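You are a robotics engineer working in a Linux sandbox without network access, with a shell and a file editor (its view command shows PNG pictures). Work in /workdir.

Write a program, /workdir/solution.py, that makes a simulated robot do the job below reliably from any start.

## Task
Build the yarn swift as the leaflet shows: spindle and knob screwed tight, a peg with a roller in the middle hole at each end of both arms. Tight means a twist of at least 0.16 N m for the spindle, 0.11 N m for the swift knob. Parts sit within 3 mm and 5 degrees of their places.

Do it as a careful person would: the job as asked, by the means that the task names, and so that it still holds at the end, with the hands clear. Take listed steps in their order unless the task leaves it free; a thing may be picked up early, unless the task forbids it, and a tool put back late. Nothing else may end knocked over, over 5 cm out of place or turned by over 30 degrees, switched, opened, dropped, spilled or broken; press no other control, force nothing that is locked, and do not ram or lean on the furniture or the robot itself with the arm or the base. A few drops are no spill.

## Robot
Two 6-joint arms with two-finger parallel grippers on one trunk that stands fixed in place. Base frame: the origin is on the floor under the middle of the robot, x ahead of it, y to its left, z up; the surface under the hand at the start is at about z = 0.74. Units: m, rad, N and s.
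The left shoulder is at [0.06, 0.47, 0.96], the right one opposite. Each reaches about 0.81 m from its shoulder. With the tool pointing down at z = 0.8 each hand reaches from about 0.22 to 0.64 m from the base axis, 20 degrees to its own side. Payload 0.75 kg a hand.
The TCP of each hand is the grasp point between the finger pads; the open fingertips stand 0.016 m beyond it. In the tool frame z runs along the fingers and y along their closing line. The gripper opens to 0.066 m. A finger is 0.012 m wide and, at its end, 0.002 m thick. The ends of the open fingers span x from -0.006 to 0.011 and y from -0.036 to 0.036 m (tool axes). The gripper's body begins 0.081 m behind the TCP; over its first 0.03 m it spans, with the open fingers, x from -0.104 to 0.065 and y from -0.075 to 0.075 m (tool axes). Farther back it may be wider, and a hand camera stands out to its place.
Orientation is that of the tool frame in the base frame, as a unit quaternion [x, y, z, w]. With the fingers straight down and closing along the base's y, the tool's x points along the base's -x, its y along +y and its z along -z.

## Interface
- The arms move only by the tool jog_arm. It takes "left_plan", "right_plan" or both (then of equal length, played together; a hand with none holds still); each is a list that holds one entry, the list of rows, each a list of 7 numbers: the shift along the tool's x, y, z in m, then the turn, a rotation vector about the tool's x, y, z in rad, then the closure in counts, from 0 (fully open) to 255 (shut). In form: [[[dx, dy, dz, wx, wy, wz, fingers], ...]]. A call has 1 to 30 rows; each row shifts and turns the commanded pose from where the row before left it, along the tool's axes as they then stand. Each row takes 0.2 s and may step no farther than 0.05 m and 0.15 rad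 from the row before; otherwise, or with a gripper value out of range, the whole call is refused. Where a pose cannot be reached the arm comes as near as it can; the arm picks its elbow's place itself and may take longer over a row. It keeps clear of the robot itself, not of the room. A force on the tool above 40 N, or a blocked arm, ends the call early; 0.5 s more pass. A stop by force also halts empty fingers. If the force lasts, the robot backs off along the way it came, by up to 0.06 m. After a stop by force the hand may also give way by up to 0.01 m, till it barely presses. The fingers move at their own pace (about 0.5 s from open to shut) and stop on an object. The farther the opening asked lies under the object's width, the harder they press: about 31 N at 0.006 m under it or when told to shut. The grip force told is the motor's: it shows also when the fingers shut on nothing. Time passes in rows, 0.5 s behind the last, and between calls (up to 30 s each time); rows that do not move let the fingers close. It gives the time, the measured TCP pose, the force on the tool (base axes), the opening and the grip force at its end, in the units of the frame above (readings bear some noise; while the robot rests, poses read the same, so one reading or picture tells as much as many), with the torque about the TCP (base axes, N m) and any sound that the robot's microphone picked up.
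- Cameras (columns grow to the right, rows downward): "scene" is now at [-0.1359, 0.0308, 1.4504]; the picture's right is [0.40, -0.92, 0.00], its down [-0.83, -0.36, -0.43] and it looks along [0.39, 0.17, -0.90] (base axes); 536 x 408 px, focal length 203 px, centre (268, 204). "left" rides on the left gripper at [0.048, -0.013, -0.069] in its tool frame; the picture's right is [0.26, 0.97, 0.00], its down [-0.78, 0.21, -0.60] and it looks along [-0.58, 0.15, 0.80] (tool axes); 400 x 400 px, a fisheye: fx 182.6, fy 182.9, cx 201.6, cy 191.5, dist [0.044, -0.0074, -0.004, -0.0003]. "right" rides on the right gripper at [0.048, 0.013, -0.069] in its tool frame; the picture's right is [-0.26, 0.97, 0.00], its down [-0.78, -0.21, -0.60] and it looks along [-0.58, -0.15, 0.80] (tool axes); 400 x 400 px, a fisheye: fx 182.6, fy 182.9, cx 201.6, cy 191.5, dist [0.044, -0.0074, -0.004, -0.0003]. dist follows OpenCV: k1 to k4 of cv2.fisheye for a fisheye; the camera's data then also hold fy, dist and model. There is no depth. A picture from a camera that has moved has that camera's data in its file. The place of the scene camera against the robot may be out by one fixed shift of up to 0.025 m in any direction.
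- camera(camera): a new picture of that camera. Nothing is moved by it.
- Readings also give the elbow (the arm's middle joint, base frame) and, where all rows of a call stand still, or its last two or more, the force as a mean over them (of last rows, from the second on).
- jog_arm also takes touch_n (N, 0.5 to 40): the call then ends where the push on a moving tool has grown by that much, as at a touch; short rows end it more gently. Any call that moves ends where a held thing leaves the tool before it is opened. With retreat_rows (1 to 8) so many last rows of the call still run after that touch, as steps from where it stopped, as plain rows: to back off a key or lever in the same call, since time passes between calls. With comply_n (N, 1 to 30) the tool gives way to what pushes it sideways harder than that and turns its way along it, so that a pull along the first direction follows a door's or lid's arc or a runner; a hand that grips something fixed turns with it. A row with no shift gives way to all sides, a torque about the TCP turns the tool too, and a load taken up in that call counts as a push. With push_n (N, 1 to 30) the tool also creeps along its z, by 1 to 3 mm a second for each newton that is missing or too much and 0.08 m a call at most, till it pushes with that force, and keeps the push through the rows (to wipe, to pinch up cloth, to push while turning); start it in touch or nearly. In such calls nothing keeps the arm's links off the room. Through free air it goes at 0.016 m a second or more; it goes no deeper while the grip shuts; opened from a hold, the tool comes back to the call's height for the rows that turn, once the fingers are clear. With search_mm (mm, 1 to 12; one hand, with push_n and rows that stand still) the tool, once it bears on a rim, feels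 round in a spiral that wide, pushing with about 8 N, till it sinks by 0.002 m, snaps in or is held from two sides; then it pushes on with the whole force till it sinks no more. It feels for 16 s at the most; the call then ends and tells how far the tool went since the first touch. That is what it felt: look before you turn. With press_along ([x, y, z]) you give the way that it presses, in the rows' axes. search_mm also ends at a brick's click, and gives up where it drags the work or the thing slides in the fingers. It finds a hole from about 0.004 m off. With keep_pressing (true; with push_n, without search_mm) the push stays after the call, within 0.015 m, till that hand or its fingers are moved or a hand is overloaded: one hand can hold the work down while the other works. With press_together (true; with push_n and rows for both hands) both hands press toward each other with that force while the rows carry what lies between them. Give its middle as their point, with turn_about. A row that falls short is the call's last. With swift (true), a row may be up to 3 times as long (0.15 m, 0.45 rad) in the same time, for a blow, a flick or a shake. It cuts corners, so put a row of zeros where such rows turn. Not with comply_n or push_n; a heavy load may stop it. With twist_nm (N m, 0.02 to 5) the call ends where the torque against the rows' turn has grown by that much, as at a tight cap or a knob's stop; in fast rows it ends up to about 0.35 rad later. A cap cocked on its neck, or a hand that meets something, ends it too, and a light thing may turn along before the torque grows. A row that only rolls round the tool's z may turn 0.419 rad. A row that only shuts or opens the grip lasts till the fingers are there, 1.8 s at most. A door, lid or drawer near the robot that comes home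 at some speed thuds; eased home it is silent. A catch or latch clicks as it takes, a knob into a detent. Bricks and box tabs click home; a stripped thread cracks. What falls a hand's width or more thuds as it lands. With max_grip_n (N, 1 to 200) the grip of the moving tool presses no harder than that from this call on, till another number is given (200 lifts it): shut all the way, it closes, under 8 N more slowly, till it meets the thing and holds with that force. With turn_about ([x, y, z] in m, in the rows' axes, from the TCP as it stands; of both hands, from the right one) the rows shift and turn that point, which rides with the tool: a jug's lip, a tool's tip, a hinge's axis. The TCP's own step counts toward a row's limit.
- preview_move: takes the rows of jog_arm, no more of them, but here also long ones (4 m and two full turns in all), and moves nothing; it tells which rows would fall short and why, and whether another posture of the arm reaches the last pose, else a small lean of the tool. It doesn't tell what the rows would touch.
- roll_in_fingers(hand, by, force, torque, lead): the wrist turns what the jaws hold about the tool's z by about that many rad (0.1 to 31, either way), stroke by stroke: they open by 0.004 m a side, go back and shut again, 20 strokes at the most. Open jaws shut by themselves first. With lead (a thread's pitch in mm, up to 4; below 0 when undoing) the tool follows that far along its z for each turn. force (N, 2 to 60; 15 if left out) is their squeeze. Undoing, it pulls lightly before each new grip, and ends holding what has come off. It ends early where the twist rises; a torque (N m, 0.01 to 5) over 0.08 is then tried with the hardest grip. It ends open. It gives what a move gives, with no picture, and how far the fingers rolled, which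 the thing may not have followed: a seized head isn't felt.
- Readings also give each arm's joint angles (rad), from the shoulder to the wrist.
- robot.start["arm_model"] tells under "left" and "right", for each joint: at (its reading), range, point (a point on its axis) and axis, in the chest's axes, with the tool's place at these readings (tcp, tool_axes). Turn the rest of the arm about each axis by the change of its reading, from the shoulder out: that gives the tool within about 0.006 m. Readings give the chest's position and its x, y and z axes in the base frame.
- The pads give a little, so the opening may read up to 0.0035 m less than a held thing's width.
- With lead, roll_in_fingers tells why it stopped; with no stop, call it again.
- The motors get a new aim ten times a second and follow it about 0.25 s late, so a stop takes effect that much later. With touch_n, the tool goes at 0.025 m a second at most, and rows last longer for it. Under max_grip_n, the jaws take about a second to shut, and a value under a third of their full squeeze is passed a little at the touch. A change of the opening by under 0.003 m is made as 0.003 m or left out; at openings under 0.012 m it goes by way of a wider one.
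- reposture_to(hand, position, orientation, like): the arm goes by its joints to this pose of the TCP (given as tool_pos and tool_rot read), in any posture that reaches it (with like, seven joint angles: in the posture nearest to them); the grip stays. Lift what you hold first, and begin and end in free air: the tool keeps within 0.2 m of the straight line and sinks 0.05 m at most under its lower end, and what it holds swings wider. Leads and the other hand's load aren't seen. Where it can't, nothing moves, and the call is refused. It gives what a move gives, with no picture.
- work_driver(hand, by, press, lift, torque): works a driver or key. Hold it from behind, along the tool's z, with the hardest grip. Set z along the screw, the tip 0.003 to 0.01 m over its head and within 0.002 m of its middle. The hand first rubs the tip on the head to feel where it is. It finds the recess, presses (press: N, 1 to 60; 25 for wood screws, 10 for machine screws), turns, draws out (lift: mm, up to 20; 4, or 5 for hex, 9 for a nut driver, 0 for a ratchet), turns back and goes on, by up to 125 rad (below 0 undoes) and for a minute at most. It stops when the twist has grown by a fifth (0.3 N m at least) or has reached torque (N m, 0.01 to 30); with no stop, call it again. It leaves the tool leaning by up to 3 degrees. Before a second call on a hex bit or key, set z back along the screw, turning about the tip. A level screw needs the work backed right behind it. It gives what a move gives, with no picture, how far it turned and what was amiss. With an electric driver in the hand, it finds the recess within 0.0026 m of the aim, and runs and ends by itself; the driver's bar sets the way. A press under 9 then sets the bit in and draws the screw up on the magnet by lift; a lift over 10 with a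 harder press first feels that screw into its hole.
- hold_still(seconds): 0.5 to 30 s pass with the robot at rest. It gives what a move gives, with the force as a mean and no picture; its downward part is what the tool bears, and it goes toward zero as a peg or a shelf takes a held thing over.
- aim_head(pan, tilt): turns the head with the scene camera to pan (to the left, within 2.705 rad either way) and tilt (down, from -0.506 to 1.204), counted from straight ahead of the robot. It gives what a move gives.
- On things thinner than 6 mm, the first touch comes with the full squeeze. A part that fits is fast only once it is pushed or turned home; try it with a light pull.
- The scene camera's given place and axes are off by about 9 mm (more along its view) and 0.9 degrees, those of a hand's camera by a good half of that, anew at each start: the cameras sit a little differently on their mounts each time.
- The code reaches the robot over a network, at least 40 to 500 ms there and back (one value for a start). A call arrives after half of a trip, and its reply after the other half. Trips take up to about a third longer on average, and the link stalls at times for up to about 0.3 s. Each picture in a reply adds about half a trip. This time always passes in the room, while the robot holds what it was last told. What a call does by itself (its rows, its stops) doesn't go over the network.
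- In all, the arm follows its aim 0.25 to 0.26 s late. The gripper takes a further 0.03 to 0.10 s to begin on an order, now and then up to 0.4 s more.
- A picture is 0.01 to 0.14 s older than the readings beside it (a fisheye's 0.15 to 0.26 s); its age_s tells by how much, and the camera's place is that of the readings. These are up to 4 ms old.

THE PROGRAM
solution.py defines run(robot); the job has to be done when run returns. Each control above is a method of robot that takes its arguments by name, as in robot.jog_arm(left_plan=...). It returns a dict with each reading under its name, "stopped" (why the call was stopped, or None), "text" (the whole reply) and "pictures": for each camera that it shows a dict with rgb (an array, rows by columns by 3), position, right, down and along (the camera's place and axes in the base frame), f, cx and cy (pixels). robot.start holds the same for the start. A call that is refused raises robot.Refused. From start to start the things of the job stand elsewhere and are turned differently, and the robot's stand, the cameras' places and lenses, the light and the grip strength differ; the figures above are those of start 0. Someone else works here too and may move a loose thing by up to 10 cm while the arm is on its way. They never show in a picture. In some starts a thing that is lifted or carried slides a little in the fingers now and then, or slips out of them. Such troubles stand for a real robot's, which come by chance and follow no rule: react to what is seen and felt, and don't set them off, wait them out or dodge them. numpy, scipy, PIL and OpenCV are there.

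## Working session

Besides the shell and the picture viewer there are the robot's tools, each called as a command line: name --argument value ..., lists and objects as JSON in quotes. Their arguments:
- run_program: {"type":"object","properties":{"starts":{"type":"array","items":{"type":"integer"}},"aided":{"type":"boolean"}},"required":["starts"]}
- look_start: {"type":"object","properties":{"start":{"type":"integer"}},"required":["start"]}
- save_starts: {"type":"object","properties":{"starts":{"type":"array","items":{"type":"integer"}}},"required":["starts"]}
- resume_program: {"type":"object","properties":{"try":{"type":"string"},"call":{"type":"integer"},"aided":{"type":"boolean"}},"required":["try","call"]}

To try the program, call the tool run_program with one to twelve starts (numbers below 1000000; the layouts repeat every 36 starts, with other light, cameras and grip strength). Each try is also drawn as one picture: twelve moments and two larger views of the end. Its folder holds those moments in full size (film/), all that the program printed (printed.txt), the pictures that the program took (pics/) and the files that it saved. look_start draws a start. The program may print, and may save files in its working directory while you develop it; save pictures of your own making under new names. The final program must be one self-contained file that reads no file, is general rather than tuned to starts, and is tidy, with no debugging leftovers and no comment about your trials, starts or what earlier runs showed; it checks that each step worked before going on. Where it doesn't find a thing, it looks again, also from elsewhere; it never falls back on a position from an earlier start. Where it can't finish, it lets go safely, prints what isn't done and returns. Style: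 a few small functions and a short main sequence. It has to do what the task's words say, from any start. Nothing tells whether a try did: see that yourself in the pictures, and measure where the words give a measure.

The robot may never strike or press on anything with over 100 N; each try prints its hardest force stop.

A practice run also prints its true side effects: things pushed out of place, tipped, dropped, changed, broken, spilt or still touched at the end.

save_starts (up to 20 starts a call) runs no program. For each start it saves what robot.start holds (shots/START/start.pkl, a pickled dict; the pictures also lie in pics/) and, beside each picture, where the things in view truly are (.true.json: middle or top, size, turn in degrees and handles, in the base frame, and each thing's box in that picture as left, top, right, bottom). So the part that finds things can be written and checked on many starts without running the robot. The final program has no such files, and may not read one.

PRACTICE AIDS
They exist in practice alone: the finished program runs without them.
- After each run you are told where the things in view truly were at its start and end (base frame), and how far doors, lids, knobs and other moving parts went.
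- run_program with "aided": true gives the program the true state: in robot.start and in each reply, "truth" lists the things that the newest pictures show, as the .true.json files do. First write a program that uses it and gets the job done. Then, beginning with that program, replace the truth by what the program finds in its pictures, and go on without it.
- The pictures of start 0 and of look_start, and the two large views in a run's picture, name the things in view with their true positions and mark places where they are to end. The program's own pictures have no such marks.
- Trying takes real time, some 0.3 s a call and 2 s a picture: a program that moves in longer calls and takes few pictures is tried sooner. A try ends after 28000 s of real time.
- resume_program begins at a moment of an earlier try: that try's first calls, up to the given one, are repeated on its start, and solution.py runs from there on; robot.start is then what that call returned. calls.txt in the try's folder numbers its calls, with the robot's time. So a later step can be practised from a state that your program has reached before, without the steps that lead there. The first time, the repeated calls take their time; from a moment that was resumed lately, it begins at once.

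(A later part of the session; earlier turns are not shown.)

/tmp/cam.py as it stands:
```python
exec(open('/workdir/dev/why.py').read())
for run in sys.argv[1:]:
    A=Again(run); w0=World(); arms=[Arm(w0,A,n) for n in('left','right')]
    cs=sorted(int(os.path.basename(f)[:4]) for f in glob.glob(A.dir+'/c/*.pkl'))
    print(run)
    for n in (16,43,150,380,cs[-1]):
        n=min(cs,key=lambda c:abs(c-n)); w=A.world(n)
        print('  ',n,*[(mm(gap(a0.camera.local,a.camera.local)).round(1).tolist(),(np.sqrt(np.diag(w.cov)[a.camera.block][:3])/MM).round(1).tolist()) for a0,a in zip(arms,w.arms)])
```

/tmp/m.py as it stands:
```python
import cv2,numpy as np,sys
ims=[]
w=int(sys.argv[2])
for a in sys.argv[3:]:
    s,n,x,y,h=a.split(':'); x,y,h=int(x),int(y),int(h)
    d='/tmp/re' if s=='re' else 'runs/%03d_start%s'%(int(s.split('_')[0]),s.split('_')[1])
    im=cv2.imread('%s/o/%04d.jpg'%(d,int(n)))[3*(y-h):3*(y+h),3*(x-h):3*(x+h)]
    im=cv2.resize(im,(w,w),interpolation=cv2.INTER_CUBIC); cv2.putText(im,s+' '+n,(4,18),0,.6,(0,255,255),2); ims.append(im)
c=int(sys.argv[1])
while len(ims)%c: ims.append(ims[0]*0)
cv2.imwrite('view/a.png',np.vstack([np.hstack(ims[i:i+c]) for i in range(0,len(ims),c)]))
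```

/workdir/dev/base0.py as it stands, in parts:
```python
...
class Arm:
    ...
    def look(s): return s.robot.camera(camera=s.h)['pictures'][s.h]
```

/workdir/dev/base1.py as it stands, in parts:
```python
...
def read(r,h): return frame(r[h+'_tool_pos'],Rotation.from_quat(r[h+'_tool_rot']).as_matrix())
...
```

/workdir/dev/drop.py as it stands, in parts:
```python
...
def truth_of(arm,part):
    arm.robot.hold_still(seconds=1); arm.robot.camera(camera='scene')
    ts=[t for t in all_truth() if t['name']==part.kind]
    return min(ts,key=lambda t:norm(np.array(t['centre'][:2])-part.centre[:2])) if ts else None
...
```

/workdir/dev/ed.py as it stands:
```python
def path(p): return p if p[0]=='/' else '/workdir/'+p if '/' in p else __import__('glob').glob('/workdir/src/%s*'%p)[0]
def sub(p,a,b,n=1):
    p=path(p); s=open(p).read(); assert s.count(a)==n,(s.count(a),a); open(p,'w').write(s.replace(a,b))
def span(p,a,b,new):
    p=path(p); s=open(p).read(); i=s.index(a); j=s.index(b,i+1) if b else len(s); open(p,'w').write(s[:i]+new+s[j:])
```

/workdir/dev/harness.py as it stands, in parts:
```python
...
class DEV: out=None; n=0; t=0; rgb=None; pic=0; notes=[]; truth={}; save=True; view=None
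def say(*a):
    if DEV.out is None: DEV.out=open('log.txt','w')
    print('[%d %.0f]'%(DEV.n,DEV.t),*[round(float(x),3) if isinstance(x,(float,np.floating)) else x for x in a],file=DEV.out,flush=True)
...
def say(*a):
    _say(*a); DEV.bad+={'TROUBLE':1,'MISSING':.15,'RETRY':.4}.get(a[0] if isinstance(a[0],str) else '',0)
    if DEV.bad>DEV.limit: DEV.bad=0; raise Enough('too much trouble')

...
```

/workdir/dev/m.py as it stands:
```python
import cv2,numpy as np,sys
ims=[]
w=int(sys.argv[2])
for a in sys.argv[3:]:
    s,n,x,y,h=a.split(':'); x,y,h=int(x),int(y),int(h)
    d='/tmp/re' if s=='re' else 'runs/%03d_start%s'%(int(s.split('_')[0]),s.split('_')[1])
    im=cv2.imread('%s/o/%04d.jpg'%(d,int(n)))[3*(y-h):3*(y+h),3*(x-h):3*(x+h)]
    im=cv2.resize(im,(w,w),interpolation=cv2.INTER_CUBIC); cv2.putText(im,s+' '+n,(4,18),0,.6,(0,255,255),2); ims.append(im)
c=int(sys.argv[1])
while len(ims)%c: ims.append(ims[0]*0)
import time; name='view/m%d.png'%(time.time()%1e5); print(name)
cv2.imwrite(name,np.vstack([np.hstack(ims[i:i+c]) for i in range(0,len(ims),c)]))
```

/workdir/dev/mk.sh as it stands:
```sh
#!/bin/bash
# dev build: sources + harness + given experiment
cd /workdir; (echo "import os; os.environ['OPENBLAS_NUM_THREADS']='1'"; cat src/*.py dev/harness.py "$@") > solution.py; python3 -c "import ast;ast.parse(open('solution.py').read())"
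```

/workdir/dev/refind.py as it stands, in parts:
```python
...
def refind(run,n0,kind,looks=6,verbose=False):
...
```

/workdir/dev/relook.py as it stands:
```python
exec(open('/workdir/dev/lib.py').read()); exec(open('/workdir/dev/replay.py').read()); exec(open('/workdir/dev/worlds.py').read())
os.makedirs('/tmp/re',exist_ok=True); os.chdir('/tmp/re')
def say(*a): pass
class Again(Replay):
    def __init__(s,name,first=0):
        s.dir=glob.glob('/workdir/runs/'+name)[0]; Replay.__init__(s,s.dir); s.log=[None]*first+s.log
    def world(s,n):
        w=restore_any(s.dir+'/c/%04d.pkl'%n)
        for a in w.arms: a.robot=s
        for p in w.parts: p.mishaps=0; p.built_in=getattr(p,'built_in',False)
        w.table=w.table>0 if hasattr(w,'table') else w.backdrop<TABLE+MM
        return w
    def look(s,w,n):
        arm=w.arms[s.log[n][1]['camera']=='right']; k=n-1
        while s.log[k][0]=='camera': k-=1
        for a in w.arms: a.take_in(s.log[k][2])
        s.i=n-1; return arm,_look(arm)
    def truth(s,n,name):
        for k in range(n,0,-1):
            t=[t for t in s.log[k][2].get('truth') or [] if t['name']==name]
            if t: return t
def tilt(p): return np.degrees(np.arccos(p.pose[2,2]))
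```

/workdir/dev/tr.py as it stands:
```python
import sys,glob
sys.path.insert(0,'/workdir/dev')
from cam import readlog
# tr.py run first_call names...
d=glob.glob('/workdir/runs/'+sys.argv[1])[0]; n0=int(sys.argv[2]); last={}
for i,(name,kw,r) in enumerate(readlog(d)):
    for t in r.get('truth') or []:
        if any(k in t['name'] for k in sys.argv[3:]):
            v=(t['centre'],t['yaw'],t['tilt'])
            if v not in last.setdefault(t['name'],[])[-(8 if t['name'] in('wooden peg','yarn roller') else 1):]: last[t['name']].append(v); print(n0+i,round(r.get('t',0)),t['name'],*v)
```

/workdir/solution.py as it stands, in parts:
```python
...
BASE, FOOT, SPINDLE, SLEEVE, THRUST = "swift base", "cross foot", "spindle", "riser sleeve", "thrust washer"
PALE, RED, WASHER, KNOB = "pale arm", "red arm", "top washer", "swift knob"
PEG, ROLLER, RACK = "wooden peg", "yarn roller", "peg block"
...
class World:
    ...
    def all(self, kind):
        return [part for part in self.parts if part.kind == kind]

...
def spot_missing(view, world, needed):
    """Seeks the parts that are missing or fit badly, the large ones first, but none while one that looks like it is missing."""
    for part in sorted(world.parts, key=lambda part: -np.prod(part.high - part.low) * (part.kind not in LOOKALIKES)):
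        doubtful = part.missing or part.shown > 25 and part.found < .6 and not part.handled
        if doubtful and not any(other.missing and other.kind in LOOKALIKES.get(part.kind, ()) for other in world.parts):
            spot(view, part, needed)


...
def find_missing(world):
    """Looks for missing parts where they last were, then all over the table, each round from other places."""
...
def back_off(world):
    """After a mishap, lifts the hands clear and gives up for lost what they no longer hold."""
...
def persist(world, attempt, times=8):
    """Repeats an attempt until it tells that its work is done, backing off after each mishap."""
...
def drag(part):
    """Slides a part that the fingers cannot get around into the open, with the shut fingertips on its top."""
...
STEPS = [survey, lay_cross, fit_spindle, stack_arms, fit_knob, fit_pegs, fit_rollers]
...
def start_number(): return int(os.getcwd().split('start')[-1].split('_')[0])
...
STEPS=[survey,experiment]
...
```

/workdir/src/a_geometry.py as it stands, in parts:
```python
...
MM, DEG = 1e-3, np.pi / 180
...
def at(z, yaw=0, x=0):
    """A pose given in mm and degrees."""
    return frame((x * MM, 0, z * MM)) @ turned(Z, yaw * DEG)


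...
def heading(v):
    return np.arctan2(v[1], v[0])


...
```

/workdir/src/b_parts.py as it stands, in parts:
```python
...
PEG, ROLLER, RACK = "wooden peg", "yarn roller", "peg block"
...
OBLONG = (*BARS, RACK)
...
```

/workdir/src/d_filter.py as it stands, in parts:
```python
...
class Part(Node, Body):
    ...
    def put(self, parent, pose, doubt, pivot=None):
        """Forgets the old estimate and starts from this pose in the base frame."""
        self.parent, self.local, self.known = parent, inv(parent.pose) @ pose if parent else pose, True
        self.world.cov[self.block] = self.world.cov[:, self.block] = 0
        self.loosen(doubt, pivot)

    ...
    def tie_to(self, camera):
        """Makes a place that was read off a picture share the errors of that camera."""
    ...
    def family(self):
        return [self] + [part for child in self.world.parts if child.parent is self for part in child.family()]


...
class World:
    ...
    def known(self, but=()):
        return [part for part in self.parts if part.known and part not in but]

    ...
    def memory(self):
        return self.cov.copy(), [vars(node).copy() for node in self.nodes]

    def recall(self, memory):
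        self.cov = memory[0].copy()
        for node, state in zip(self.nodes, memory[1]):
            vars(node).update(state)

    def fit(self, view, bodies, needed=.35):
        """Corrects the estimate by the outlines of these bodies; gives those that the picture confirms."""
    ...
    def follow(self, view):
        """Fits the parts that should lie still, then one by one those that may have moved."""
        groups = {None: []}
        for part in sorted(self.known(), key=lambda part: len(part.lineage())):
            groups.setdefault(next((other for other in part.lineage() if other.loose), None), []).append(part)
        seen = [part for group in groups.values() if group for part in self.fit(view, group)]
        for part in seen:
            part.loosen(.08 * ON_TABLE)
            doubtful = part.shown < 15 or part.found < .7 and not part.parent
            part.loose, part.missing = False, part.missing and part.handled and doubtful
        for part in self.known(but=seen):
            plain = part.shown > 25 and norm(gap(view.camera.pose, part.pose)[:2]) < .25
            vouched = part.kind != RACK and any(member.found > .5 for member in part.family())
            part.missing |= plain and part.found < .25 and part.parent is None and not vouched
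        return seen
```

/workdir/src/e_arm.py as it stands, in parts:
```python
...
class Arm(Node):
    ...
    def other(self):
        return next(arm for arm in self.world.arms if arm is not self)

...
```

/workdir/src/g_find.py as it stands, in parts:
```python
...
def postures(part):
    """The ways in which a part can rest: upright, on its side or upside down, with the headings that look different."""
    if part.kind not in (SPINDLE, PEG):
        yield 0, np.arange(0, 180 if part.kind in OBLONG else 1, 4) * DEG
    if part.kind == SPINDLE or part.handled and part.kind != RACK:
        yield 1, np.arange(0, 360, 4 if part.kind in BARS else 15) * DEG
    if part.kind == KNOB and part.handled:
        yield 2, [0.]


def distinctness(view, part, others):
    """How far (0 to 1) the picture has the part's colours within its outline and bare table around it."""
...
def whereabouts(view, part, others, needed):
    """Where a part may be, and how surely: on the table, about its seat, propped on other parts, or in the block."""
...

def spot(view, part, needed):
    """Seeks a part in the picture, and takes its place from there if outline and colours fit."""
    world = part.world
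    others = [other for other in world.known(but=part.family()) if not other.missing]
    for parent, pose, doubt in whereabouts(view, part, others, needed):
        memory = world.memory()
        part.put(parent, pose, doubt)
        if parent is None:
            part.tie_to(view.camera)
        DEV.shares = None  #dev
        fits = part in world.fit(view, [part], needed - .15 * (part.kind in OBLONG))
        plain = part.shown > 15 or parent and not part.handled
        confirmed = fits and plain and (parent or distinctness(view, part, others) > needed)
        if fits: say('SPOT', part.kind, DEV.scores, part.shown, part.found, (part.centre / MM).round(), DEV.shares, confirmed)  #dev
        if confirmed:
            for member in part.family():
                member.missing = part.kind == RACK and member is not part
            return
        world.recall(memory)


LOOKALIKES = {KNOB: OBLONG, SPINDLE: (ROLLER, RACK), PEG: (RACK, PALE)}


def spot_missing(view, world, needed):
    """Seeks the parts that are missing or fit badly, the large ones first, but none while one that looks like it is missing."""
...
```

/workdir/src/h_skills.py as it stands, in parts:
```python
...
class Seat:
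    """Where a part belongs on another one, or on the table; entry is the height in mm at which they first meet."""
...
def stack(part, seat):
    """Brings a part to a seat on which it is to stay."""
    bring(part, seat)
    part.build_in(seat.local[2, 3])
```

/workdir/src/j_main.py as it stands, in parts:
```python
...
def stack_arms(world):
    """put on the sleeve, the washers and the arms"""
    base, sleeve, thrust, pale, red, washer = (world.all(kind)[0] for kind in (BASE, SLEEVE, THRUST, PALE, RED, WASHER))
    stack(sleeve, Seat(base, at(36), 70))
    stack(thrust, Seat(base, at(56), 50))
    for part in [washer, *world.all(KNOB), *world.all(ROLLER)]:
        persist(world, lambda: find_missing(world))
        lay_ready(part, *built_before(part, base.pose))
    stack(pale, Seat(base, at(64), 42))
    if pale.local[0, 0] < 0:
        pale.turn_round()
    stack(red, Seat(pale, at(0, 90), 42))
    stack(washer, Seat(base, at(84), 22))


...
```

```bash
cd /workdir && python3 - <<'E'
exec(open('dev/ed.py').read())
sub('j_',"stack(red, Seat(pale, at(0, 90), 42))","stack(red, Seat(pale, at(0, 90), 32))")
E
H=40 W=170 dev/l 61 2083 113 146 "VOTES\|approach"; echo; H=24 W=170 dev/l 61 2083 345 394 ;  f=$(python3 dev/m.py 3 450 61_2083:122:200:165:165 61_2083:125:200:165:165 61_2083:135:200:165:165); cp $f view/a2.png; ls runs/061_start2083/o | sed -n 28,42p | tr '\n' ' '
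```

```text
[113 192] DROPPED pale arm 26 26 [369. 424. 871.] ([0.384, 0.447, 0.763], -3.0, 4)
[118 197] MISSING ['pale arm']
[121 200] SEEN foot:189/0.98 base:196/0.82 pale:230/0.03 red:77/0.93 sleeve:46/0.34
[121 200] SPOT pale arm [0.45, 0.44, 0.43] 184.423 0.606 [366. 448. 754.] [0.96, 0.45] False
[121 200] SPOT pale arm [0.45, 0.44, 0.43] 226.054 0.632 [363. 444. 752.] [0.96, 0.82] True
[121 200] SPOT riser sleeve [0.69, 0.14] 61.665 0.864 [273. 412. 750.] [0.99, 0.94] True
[121 200] route pale arm 9.454 stop 42 left pitch 0.0 width 20.0
[125 217] SEEN foot:29/0.23 base:210/0.98 pale:177/0.15 sleeve:74/0.82 thrust:18/0.86 washer:29/0.98 knob:16/1.00 roller:62/0.90 block:18/0.33 roller:38/0.85 roller:41/0.
[125 217] SEEN foot:27/0.23 base:213/0.99 pale:212/0.21 sleeve:75/0.83 thrust:18/0.88 washer:26/0.97 knob:16/1.00 roller:63/0.90 block:18/0.42 roller:38/0.82 roller:43/0.
[125 217] SEEN foot:29/0.23 base:212/0.98 pale:203/0.24 sleeve:75/0.83 thrust:18/0.88 washer:29/0.88 knob:17/0.96 roller:63/0.89 block:19/0.41 roller:36/0.90 roller:40/0.
[125 217] NOT SEEN pale arm 203.244 [0.0, 0.0, 0.0]
[125 217] TROUBLE the pale arm is not where it was thought to be
[126 219] MISSING ['cross foot', 'pale arm']
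[129 225] SEEN foot:194/0.91 base:41/0.44 pale:152/0.00 red:283/1.00
[129 225] MISSING ['pale arm']
[131 230] SEEN foot:160/0.97 base:177/0.81 pale:187/0.75 red:90/0.94 sleeve:60/0.89
[131 230] route pale arm 9.442 stop 42 left pitch 0.0 width 20.0
[135 244] SEEN foot:33/0.21 base:217/0.98 pale:217/0.12 sleeve:76/0.90 thrust:19/0.93 washer:28/0.87 knob:17/1.00 roller:65/0.90 block:21/0.45 roller:37/0.92 roller:43/0.
[135 244] SEEN foot:33/0.19 base:218/0.98 pale:206/0.30 sleeve:76/0.91 thrust:16/0.92 washer:28/0.85 knob:17/0.96 roller:66/0.88 block:21/0.43 roller:38/0.89 roller:45/0.
[135 244] SEEN foot:34/0.20 base:215/0.97 pale:204/0.20 sleeve:75/0.86 thrust:19/0.94 washer:29/0.92 knob:16/1.00 roller:69/0.85 block:21/0.40 roller:36/0.83 roller:40/0.
[135 244] NOT SEEN pale arm 203.942 [0.0, 0.0, 0.0]
[135 244] TROUBLE the pale arm is not where it was thought to be
[136 246] MISSING ['cross foot', 'pale arm']
[139 253] SEEN foot:193/0.92 base:41/0.49 pale:169/0.00 red:283/0.97
[139 253] MISSING ['pale arm']
[141 258] SEEN foot:159/0.95 base:174/0.79 pale:211/0.66 red:94/0.93 sleeve:61/0.90
[141 258] route pale arm 9.994 stop 42 left pitch 0.0 width 20.0
[145 272] SEEN foot:32/0.27 base:212/0.97 pale:213/0.08 sleeve:75/0.83 thrust:18/0.94 washer:28/0.96 knob:17/1.00 roller:69/0.90 block:20/0.38 roller:40/0.90 roller:42/0.
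[145 272] SEEN foot:31/0.27 base:215/0.98 pale:211/0.20 sleeve:76/0.83 thrust:18/0.94 washer:30/1.00 knob:16/1.00 roller:65/0.90 block:22/0.49 roller:37/0.88 roller:42/0.
[145 272] SEEN foot:32/0.27 base:217/0.98 pale:207/0.20 sleeve:76/0.85 thrust:18/0.94 washer:30/1.00 knob:16/1.00 roller:66/0.90 block:22/0.43 roller:38/0.89 roller:43/0.
[145 272] NOT SEEN pale arm 207.348 [0.0, 0.0, 0.0]
[145 272] TROUBLE the pale arm is not where it was thought to be
[146 274] MISSING ['pale arm']

[345 615] DROPPED rolled swift base 0.036 [347. 646. 854.] ([0.369, 0.619, 0.75], 51.0, 0)
[347 617] MISSING ['cross foot', 'swift base']
[350 623] MISSING ['swift base']
[352 628] route swift base 0.052 stop 0 left pitch 0.0 width 28.0
[356 633] POSTURE 0.0 136.0 0.436 0.752
[356 633] POSTURE 0.0 140.0 0.424 0.752
[356 633] POSTURE 0.0 144.0 0.0 0.752
[356 633] POSTURE 0.0 -44.0 0.402 0.752
[356 633] POSTURE 0.0 -40.0 0.402 0.752
[356 633] POSTURE 0.0 -36.0 0.407 0.752
[360 640] at grasp [0.1 1. 9.5]
[361 641] at grasp [-1.6 0.7 3.2]
[362 642] at grasp [-1.9 -0.1 -0.7]
[363 643] GRIP swift base 27.3
[365 645] TROUBLE the swift base cannot be put in place as it is held
[367 648] TROUBLE the swift base cannot be put in place as it is held
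[369 651] TROUBLE the swift base cannot be put in place as it is held
[373 659] LINE UP [1.8 1.2 35.3] [-0.2 0.3 -0. ]
[375 661] LINE UP [0.9 1.5 12.1] [-0.1 0. 0.2]
[376 663] sink 0 1.396 [-1.1 0. -0. 0.1 0.3 -0.1] [-1.4 0.3 0.8]
[377 664] sink 0 -1.721 [-1.2 0.1 -0. 0.1 0.3 -0.1] [-2.1 -0.4 3.5]
[382 668] PLACED swift base [-1.1 0.3 0. 0. 0. -0.6]
[382 668] route swift base 0.048 stop 0 left pitch 0.0 width 28.0
[386 671] POSTURE 0.0 88.0 0.416 0.848
0099.jpg 0102.jpg 0108.jpg 0121.jpg 0125.jpg 0129.jpg 0131.jpg 0135.jpg 0139.jpg 0141.jpg 0145.jpg 0150.jpg 0154.jpg 0159.jpg 0163.jpg [ WARN:0@0.007] global loadsave.cpp:275 findDecoder imread_('runs/061_start2083/o/0122.jpg'): can't open/read file: check file path/integrity
Traceback (most recent call last):
  File "/workdir/dev/m.py", line 7, in <module>
    im=cv2.imread('%s/o/%04d.jpg'%(d,int(n)))[3*(y-h):3*(y+h),3*(x-h):3*(x+h)]
       ~~~~~~~~~~~~~~~~~~~~~~~~~~~~~~~~~~~~~~^^^^^^^^^^^^^^^^^^^^^^^^^^^^^^^^^
TypeError: 'NoneType' object is not subscriptable
cp: missing destination file operand after 'view/a2.png'
Try 'cp --help' for more information.
```

```bash
cd /workdir && f=$(python3 dev/m.py 2 660 61_2083:131:200:165:165 61_2083:135:200:165:165); cp $f view/a2.png
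```

```text
(no output)
```

View /workdir/view/a2.png

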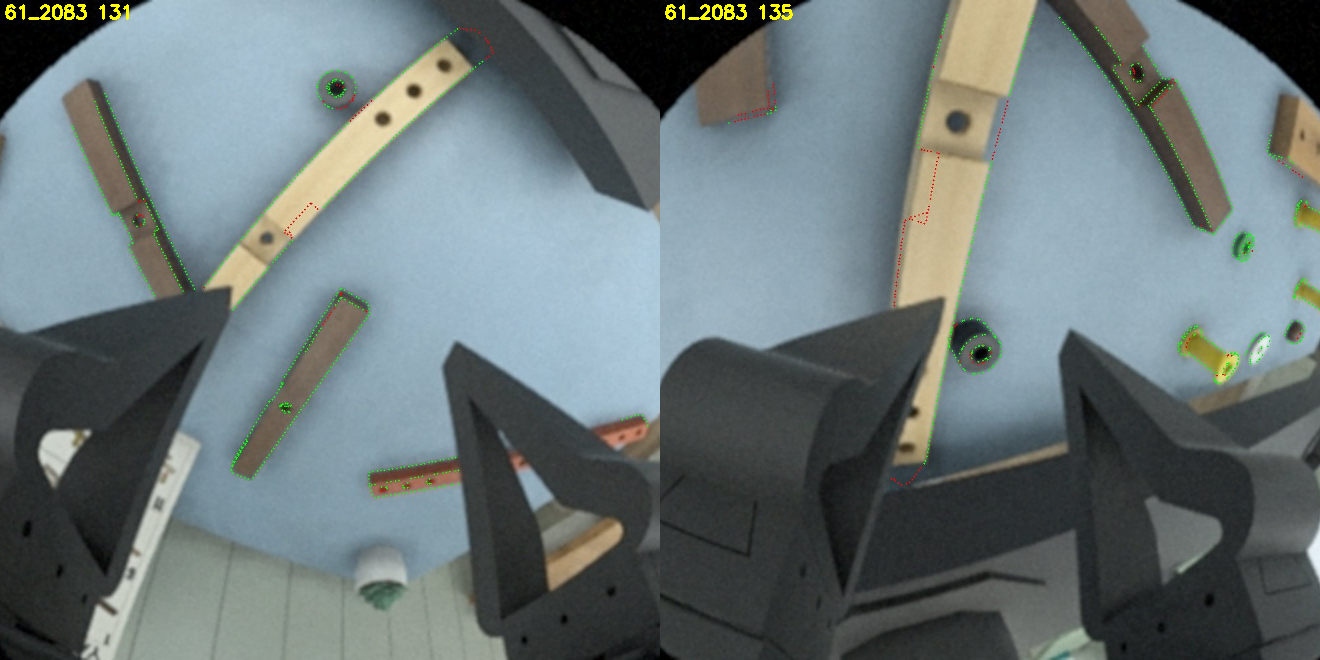

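```bash
cd /workdir && export OPENBLAS_NUM_THREADS=1 && bash dev/mk.sh && (python3 dev/refind.py $(ls -d runs/060_* | xargs -n1 basename | cut -c2-) > /tmp/old60.txt 2>&1 & python3 dev/refind.py $(ls -d runs/061_* runs/059_* | xargs -n1 basename| cut -c2-) > /tmp/old61.txt 2>&1; wait) && python3 - <<'E'
exec(open('dev/ed.py').read())
span('g_','def spot(view, part, needed):','LOOKALIKES =','''def spot(view, part, needed):
    """Seeks a part in the picture, and takes the place at which its outline and colours fit best, if well enough."""
    world, merit = part.world, needed - .15 * (part.kind in OBLONG)
    others = [other for other in world.known(but=part.family()) if not other.missing]
    best = before = world.memory()
    for parent, pose, doubt in whereabouts(view, part, others, needed):
        part.put(parent, pose, doubt)
        if parent is None:
            part.tie_to(view.camera)
        DEV.shares = None  #dev
        fits = part in world.fit(view, [part], merit)
        plain = part.shown > 15 or parent and not part.handled
        confirmed = fits and plain and (parent or distinctness(view, part, others) > needed)
        if fits: say('SPOT', part.kind, DEV.scores, part.shown, part.found, (part.centre / MM).round(), DEV.shares, confirmed)  #dev
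        if confirmed:
            for member in part.family():
                member.missing = part.kind == RACK and member is not part
            if part.found > .85 or not part.handled:
                return
            best, merit = world.memory(), part.found + .05
        world.recall(before)
    world.recall(best)


''')
sub('d_',"doubtful = part.shown < 15 or part.found < .7 and not part.parent","doubtful = part.shown < 15 or part.found < .85 and not part.parent and part.family() == [part]")
E
bash dev/mk.sh && (python3 dev/refind.py $(ls -d runs/060_* | xargs -n1 basename | cut -c2-) > /tmp/new60.txt 2>&1 & python3 dev/refind.py $(ls -d runs/061_* runs/059_* | xargs -n1 basename| cut -c2-) > /tmp/new61.txt 2>&1; wait); for k in 60 61; do diff <(sed 's/ cpu.*//' /tmp/old$k.txt) <(sed 's/ cpu.*//' /tmp/new$k.txt) | grep '^[<>]'; done; echo; grep -h '!' /tmp/new6?.txt; echo; grep -hv 'mm' /tmp/new6?.txt; cat /tmp/new6?.txt | wc -l
```

```text
< 3601 1499 yarn roller 3mm/1°
> 3601 1499 yarn roller 3mm/2°
< 3607 518 red arm 17mm/0°
> 3607 518 red arm 16mm/0°
< 3613 139 spindle 9mm/8°
> 3613 139 spindle 8mm/9°
< 3616 421 riser sleeve 11mm/0°
> 3616 421 riser sleeve 10mm/2°
< 3619 171 spindle 17mm/17° - 10mm/6° - - -
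> 3619 171 spindle 3mm/12° - 10mm/6° - - -
< 2083 113 pale arm 16mm/5°
> 2083 113 pale arm 9mm/1°
< 4049 171 spindle 7mm/7°
> 4049 171 spindle 2mm/5°

3610 1176 wooden peg - !32mm/88° 4mm/1° cpu 0.6
3622 684 red arm - - - - !292mm/13° cpu 0.3
3628 194 spindle !65mm/0° cpu 1.2
3628 522 riser sleeve !240mm/0° cpu 0.6
2083 113 pale arm !23mm/62° cpu 3.4

3604 184 spindle - - - - - - cpu 0.7
Traceback (most recent call last):
  File "/workdir/dev/refind.py", line 23, in <module>
    try: refind('*'+a,int(m[1]),m[2])
         ~~~~~~^^^^^^^^^^^^^^^^^^^^^^
  File "/workdir/dev/refind.py", line 14, in refind
    ts=A.truth(n,kind); tr=min(ts,key=lambda t:norm(t['centre']-p.centre)); e=norm(tr['centre']-p.centre)/MM; d=min(abs(tilt(p)-tr['tilt']),abs(180-tilt(p)-tr['tilt']))
                           ~~~^^^^^^^^^^^^^^^^^^^^^^^^^^^^^^^^^^^^^^^^^^^^
TypeError: 'NoneType' object is not iterable
2065 137 pale arm - - - - - - cpu 1.5
2065 236 cross foot - - - - - - cpu 2.0
2070 264 red arm - - - - - - cpu 0.2
2083 174 cross foot - - - - - - cpu 1.9
3040 335 pale arm - - cpu 3.3
2083 244 red arm - - - - - - cpu 0.2
Traceback (most recent call last):
  File "/workdir/dev/refind.py", line 23, in <module>
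    try: refind('*'+a,int(m[1]),m[2])
         ~~~~~~^^^^^^^^^^^^^^^^^^^^^^
  File "/workdir/dev/refind.py", line 14, in refind
    ts=A.truth(n,kind); tr=min(ts,key=lambda t:norm(t['centre']-p.centre)); e=norm(tr['centre']-p.centre)/MM; d=min(abs(tilt(p)-tr['tilt']),abs(180-tilt(p)-tr['tilt']))
                           ~~~^^^^^^^^^^^^^^^^^^^^^^^^^^^^^^^^^^^^^^^^^^^^
TypeError: 'NoneType' object is not iterable
92
```

```bash
cd /workdir && python3 dev/tr.py 061_start4056 0 block | (head -4; echo ...; tail -2); python3 - <<'E'
exec(open('/workdir/dev/ed.py').read())
sub('g_',"yield 0, np.arange(0, 180 if part.kind in OBLONG else 1, 4) * DEG","yield 0, heading(part.pose[:3, 0]) + np.arange(-88, 90, 4) * DEG if part.kind in OBLONG else [0.]")
E
for d in runs/061_start4*; do echo "== $d $(grep -c 'SHIFTED' $d/log.txt) shifted, $(grep -c 'NOT SEEN' $d/log.txt) not seen, $(grep -c WEAK $d/log.txt) weak"; grep STROKE $d/log.txt | awk '{for(i=1;i<=NF;i++) if($i=="best") printf "%s%s ", substr($4,1,2), $(i+1)} END{print ""}' | sed 's/\(s[pw]0.0 \)\+/… /g'; grep PRESSED $d/log.txt | sed 's/.*PRESSED \[ *//' | awk '{printf "%s ", $3} END{print ""}'; done
```

```text
673 0 peg block [0.523, -0.214, 0.751] 114.0 0
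924 1756 peg block [0.522, -0.214, 0.751] 115.0 0
1186 2252 peg block [0.52, -0.214, 0.751] 115.0 0
1373 2629 peg block [0.52, -0.215, 0.751] 114.0 0
...
== runs/061_start4034 0 shifted, 7 not seen, 1 weak


== runs/061_start4038 1 shifted, 1 not seen, 6 weak
… sp0.223 sp0.298 sw0.077 sw0.077 sw0.082 sw0.07 … sw0.19 sw0.282 
1. 1. 0.8 1.1 
== runs/061_start4040 0 shifted, 1 not seen, 0 weak
… sp0.285 sp0.232 … sw0.07 … sw0.312 sw0.172 
3.3 1.1 1.3 1. 1.2 
== runs/061_start4043 0 shifted, 1 not seen, 2 weak
… sp0.247 sp0.26 … sw0.212 sw0.225 
0.8 0.7 1.4 0.8 
== runs/061_start4047 1 shifted, 1 not seen, 0 weak
sp0.07 … sp0.23 sp0.263 

== runs/061_start4049 4 shifted, 0 not seen, 0 weak
sp0.098 … sp0.257 sp0.245 … sw0.065 … sw0.258 sw0.255 
0.6 0.4 0.9 0.6 
== runs/061_start4053 0 shifted, 1 not seen, 1 weak
… sp0.247 sp0.232 … sw0.235 sw0.285 
1. 0.8 0.7 0.4 
== runs/061_start4056 1 shifted, 0 not seen, 0 weak
sp0.09 … sp0.07 sp0.07 sp0.298 sp0.25 … sw0.402 sw0.295 
0.6 0.9 0.6 1. 
== runs/061_start4058 3 shifted, 3 not seen, 1 weak
… sp0.242 sp0.23 sw0.07 … sw0.193 sw0.188 
1.1 0.2 1.1 0.8 
== runs/061_start4059 0 shifted, 1 not seen, 2 weak
… sp0.07 sp0.278 sp0.232 … sw0.193 sw0.213 
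0.7 0.8 0.8 1.1 
== runs/061_start4061 0 shifted, 0 not seen, 5 weak
… sp0.07 … sp0.278 sp0.225 … sw0.232 sw0.235 
0.3 0.6 0.6 0.6 
```

```bash
cd /workdir && grep -E "NOT SEEN|WEAK|SHIFTED" runs/061_start40{38,40,43,49,53,56,58,59,61}/log.txt | sed 's/runs.061_start//; s/.log.txt//' | cut -c1-120; H=40 W=150 dev/l 61 4058 148 182
```

```text
4038:[72 144] WEAK swift base 298.74 0.574 reach_for None
4038:[75 149] WEAK swift base 296.364 0.552 reach_for None
4038:[92 171] WEAK swift base 308.303 0.574 let_go None
4038:[122 217] WEAK cross foot 223.903 0.448 let_go swift base
4038:[126 224] WEAK spindle 89.316 0.554 reach_for None
4038:[385 607] WEAK riser sleeve 65.36 0.387 let_go swift base
4038:[1082 1613] SHIFTED wooden peg 8.134 [0.0, 0.69]
4038:[1146 1730] NOT SEEN wooden peg 0.0 [0.0, 0.0, 0.0]
4040:[78 161] NOT SEEN yarn roller 159.672 [0.0, 0.0, 0.0]
4043:[74 158] WEAK cross foot 264.525 0.585 reach_for None
4043:[292 502] WEAK riser sleeve 86.447 0.598 let_go swift base
4043:[951 1566] NOT SEEN wooden peg 0.0 [0.0, 0.0, 0.0]
4049:[189 329] SHIFTED spindle 108.36 [0.6, 0.65]
4049:[207 356] SHIFTED spindle 112.118 [0.48, 0.33, 0.61]
4049:[225 383] SHIFTED spindle 107.905 [0.49, 0.44, 0.55]
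4049:[534 857] SHIFTED pale arm 245.918 [0.0, 0.0, 0.47]
4053:[107 219] WEAK cross foot 550.314 0.59 reach_for None
4053:[144 281] NOT SEEN spindle 2.404 [0.0, 0.0, 0.0]
4056:[179 415] SHIFTED peg block 138.307 [0.0, 0.71]
4058:[156 286] SHIFTED cross foot 217.69 [0.4, 0.5]
4058:[203 357] SHIFTED spindle 8.376 [0.0, 0.0, 0.53]
4058:[372 610] SHIFTED riser sleeve 97.602 [0.39, 0.58]
4058:[392 635] WEAK riser sleeve 66.014 0.59 let_go swift base
4058:[866 1383] NOT SEEN wooden peg 0.0 [0.0, 0.0, 0.0]
4058:[936 1517] NOT SEEN wooden peg 0.0 [0.0, 0.0, 0.0]
4058:[1125 1866] NOT SEEN wooden peg 0.0 [0.0, 0.0, 0.0]
4059:[345 607] WEAK riser sleeve 63.299 0.599 let_go swift base
4059:[485 837] NOT SEEN top washer 36.232 [0.0, 0.0, 0.0]
4059:[1056 1823] WEAK yarn roller 187.311 0.542 let_go wooden peg
4061:[114 218] WEAK spindle 137.658 0.545 let_go None
4061:[170 312] WEAK spindle 126.528 0.577 reach_for None
4061:[787 1341] WEAK wooden peg 118.747 0.498 reach_for None
4061:[1137 2025] WEAK yarn roller 171.95 0.581 let_go wooden peg
4061:[1235 2207] WEAK yarn roller 190.473 0.567 let_go wooden peg
[148 275] GRIP cross foot 27.2
[152 281] LINE UP [-1.6 -4.4 52.8] [0.4 0.5 -0.1]
[154 284] LINE UP [-1.5 -1.1 30.5] [0.4 0.4 0.1]
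[156 286] SHIFTED cross foot 217.69 [0.4, 0.5]
[156 286] LINE UP [2.3 -1.3 21.7] [-2.2 -3.6 -0.3]
[158 289] LINE UP [-0.3 0.4 23.3] [-0.1 -0.4 0.1]
[159 291] astride [3.5 -0.5 19.7 -0.4 -0.7 0.3] [-3.1 3.3 4.2]
[159 291] RETRY cross foot
[161 292] LINE UP [1.5 1.6 41.1] [0.1 -0.2 -0.6]
[163 295] LINE UP [-0.4 0.6 31.2] [0.1 0. 0.1]
[165 298] LINE UP [0.5 0.7 25.6] [-0.4 0. -0. ]
[167 300] LINE UP [0.5 0.8 24.5] [-0.2 -0.2 -0. ]
[169 303] LINE UP [0.6 -0.3 24. ] [0. -0. 0.1]
[170 305] astride [1.4 0.3 19.7 -0.2 0.3 0.2] [-1.4 1.9 10.8]
[170 305] RETRY cross foot
[172 307] LINE UP [-3.8 2. 42. ] [0.5 1.3 0.2]
[174 309] LINE UP [-0.2 0.3 32.2] [0.2 -0.1 -0.1]
[176 312] LINE UP [-0.7 0.6 23.3] [0.1 -0.1 0. ]
[178 315] LINE UP [0.4 -0.4 23.9] [-0.3 0. 0.1]
[179 316] astride [-1.3 2.3 11.5 0.6 0.5 -0.2] [-2.4 1.9 1.7]
[180 322] levelled [-0.9 0.1 1. -0.1 0.2 0.3] [-4.6 4.5 0.2]
[181 323] sink 0 -0.297 [0.2 -0.4 -0. 0.1 0.3 0.2] [-4.8 4.5 2.1]
```

```bash
cd /workdir && cat > dev/xdrag.py <<'E'

def drags(world):
    for kind in {4105:[FOOT,WASHER,KNOB,RED],4109:[SLEEVE,THRUST,PALE,ROLLER,SPINDLE]}.get(start_number(),[]):
        part=world.all(kind)[0]; DEV.bad=0
        if part.parent: continue
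        try:
            t=truth_of(world.arms[0],part); say('TRIAL',kind,t and (t['centre'],t['yaw'],t['tilt']))
            drag(part); persist(world,lambda: find_missing(world))
            t=truth_of(world.arms[0],part); say('RECOVERED',kind,t and (t['centre'],t['yaw'],t['tilt']))
        except (Trouble,DeadEnd) as e:
            say('TRIAL FAILED',kind,e); back_off(world)
    DEV.bad=0
STEPS.insert(1,drags)
E
bash dev/mk.sh dev/drop.py dev/xdrag.py && python3 -m pyflakes solution.py | head -5; export OPENBLAS_NUM_THREADS=1; python3 dev/refind.py 61_start4047:538:red_arm 61_start4047:87:cross_foot 61_start4049:535:pale_arm 61_start4056:1090:wooden_peg; cat > /tmp/t9.py <<'E'
__name__='x'
exec(open('/workdir/dev/refind.py').read())
A=Again('061_start4034')
for n in [i for i in range(17,46) if A.log[i][0]=='camera' and A.log[i][1]['camera']!='scene'][:8]:
    w=A.world(n-1); before=[p.missing for p in w.parts]; arm,_=A.look(w,n); spot_missing(arm.view,w,.7)
    print(n,[(p.kind,round(heading(p.pose[:3,0])/DEG)) for p,b in zip(w.parts,before) if b and not p.missing])
for n in (70,77):
    w=A.world(n-1); arm,_=A.look(w,n); spot_missing(arm.view,w,.7); p=w.all(SPINDLE)[0]; print(p.missing,p.centre/MM,tilt(p))
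E
python3 /tmp/t9.py
```

```text
4047 538 red arm 8mm/0° cpu 2.4
4047 87 cross foot 6mm/0° cpu 0.0
4049 535 pale arm 1mm/0° cpu 0.0
4056 1090 wooden peg 7mm/1° cpu 0.7
17 []
19 [('red arm', 19)]
21 [('cross foot', 25), ('pale arm', 0)]
23 []
25 []
27 [('riser sleeve', 0)]
29 []
31 [('yarn roller', 0)]
False [482.9 162.8 747.7] 100.8991154536725
False [482.4 163.  747.9] 100.37049844286787
python3.13: No module named pyflakes
```

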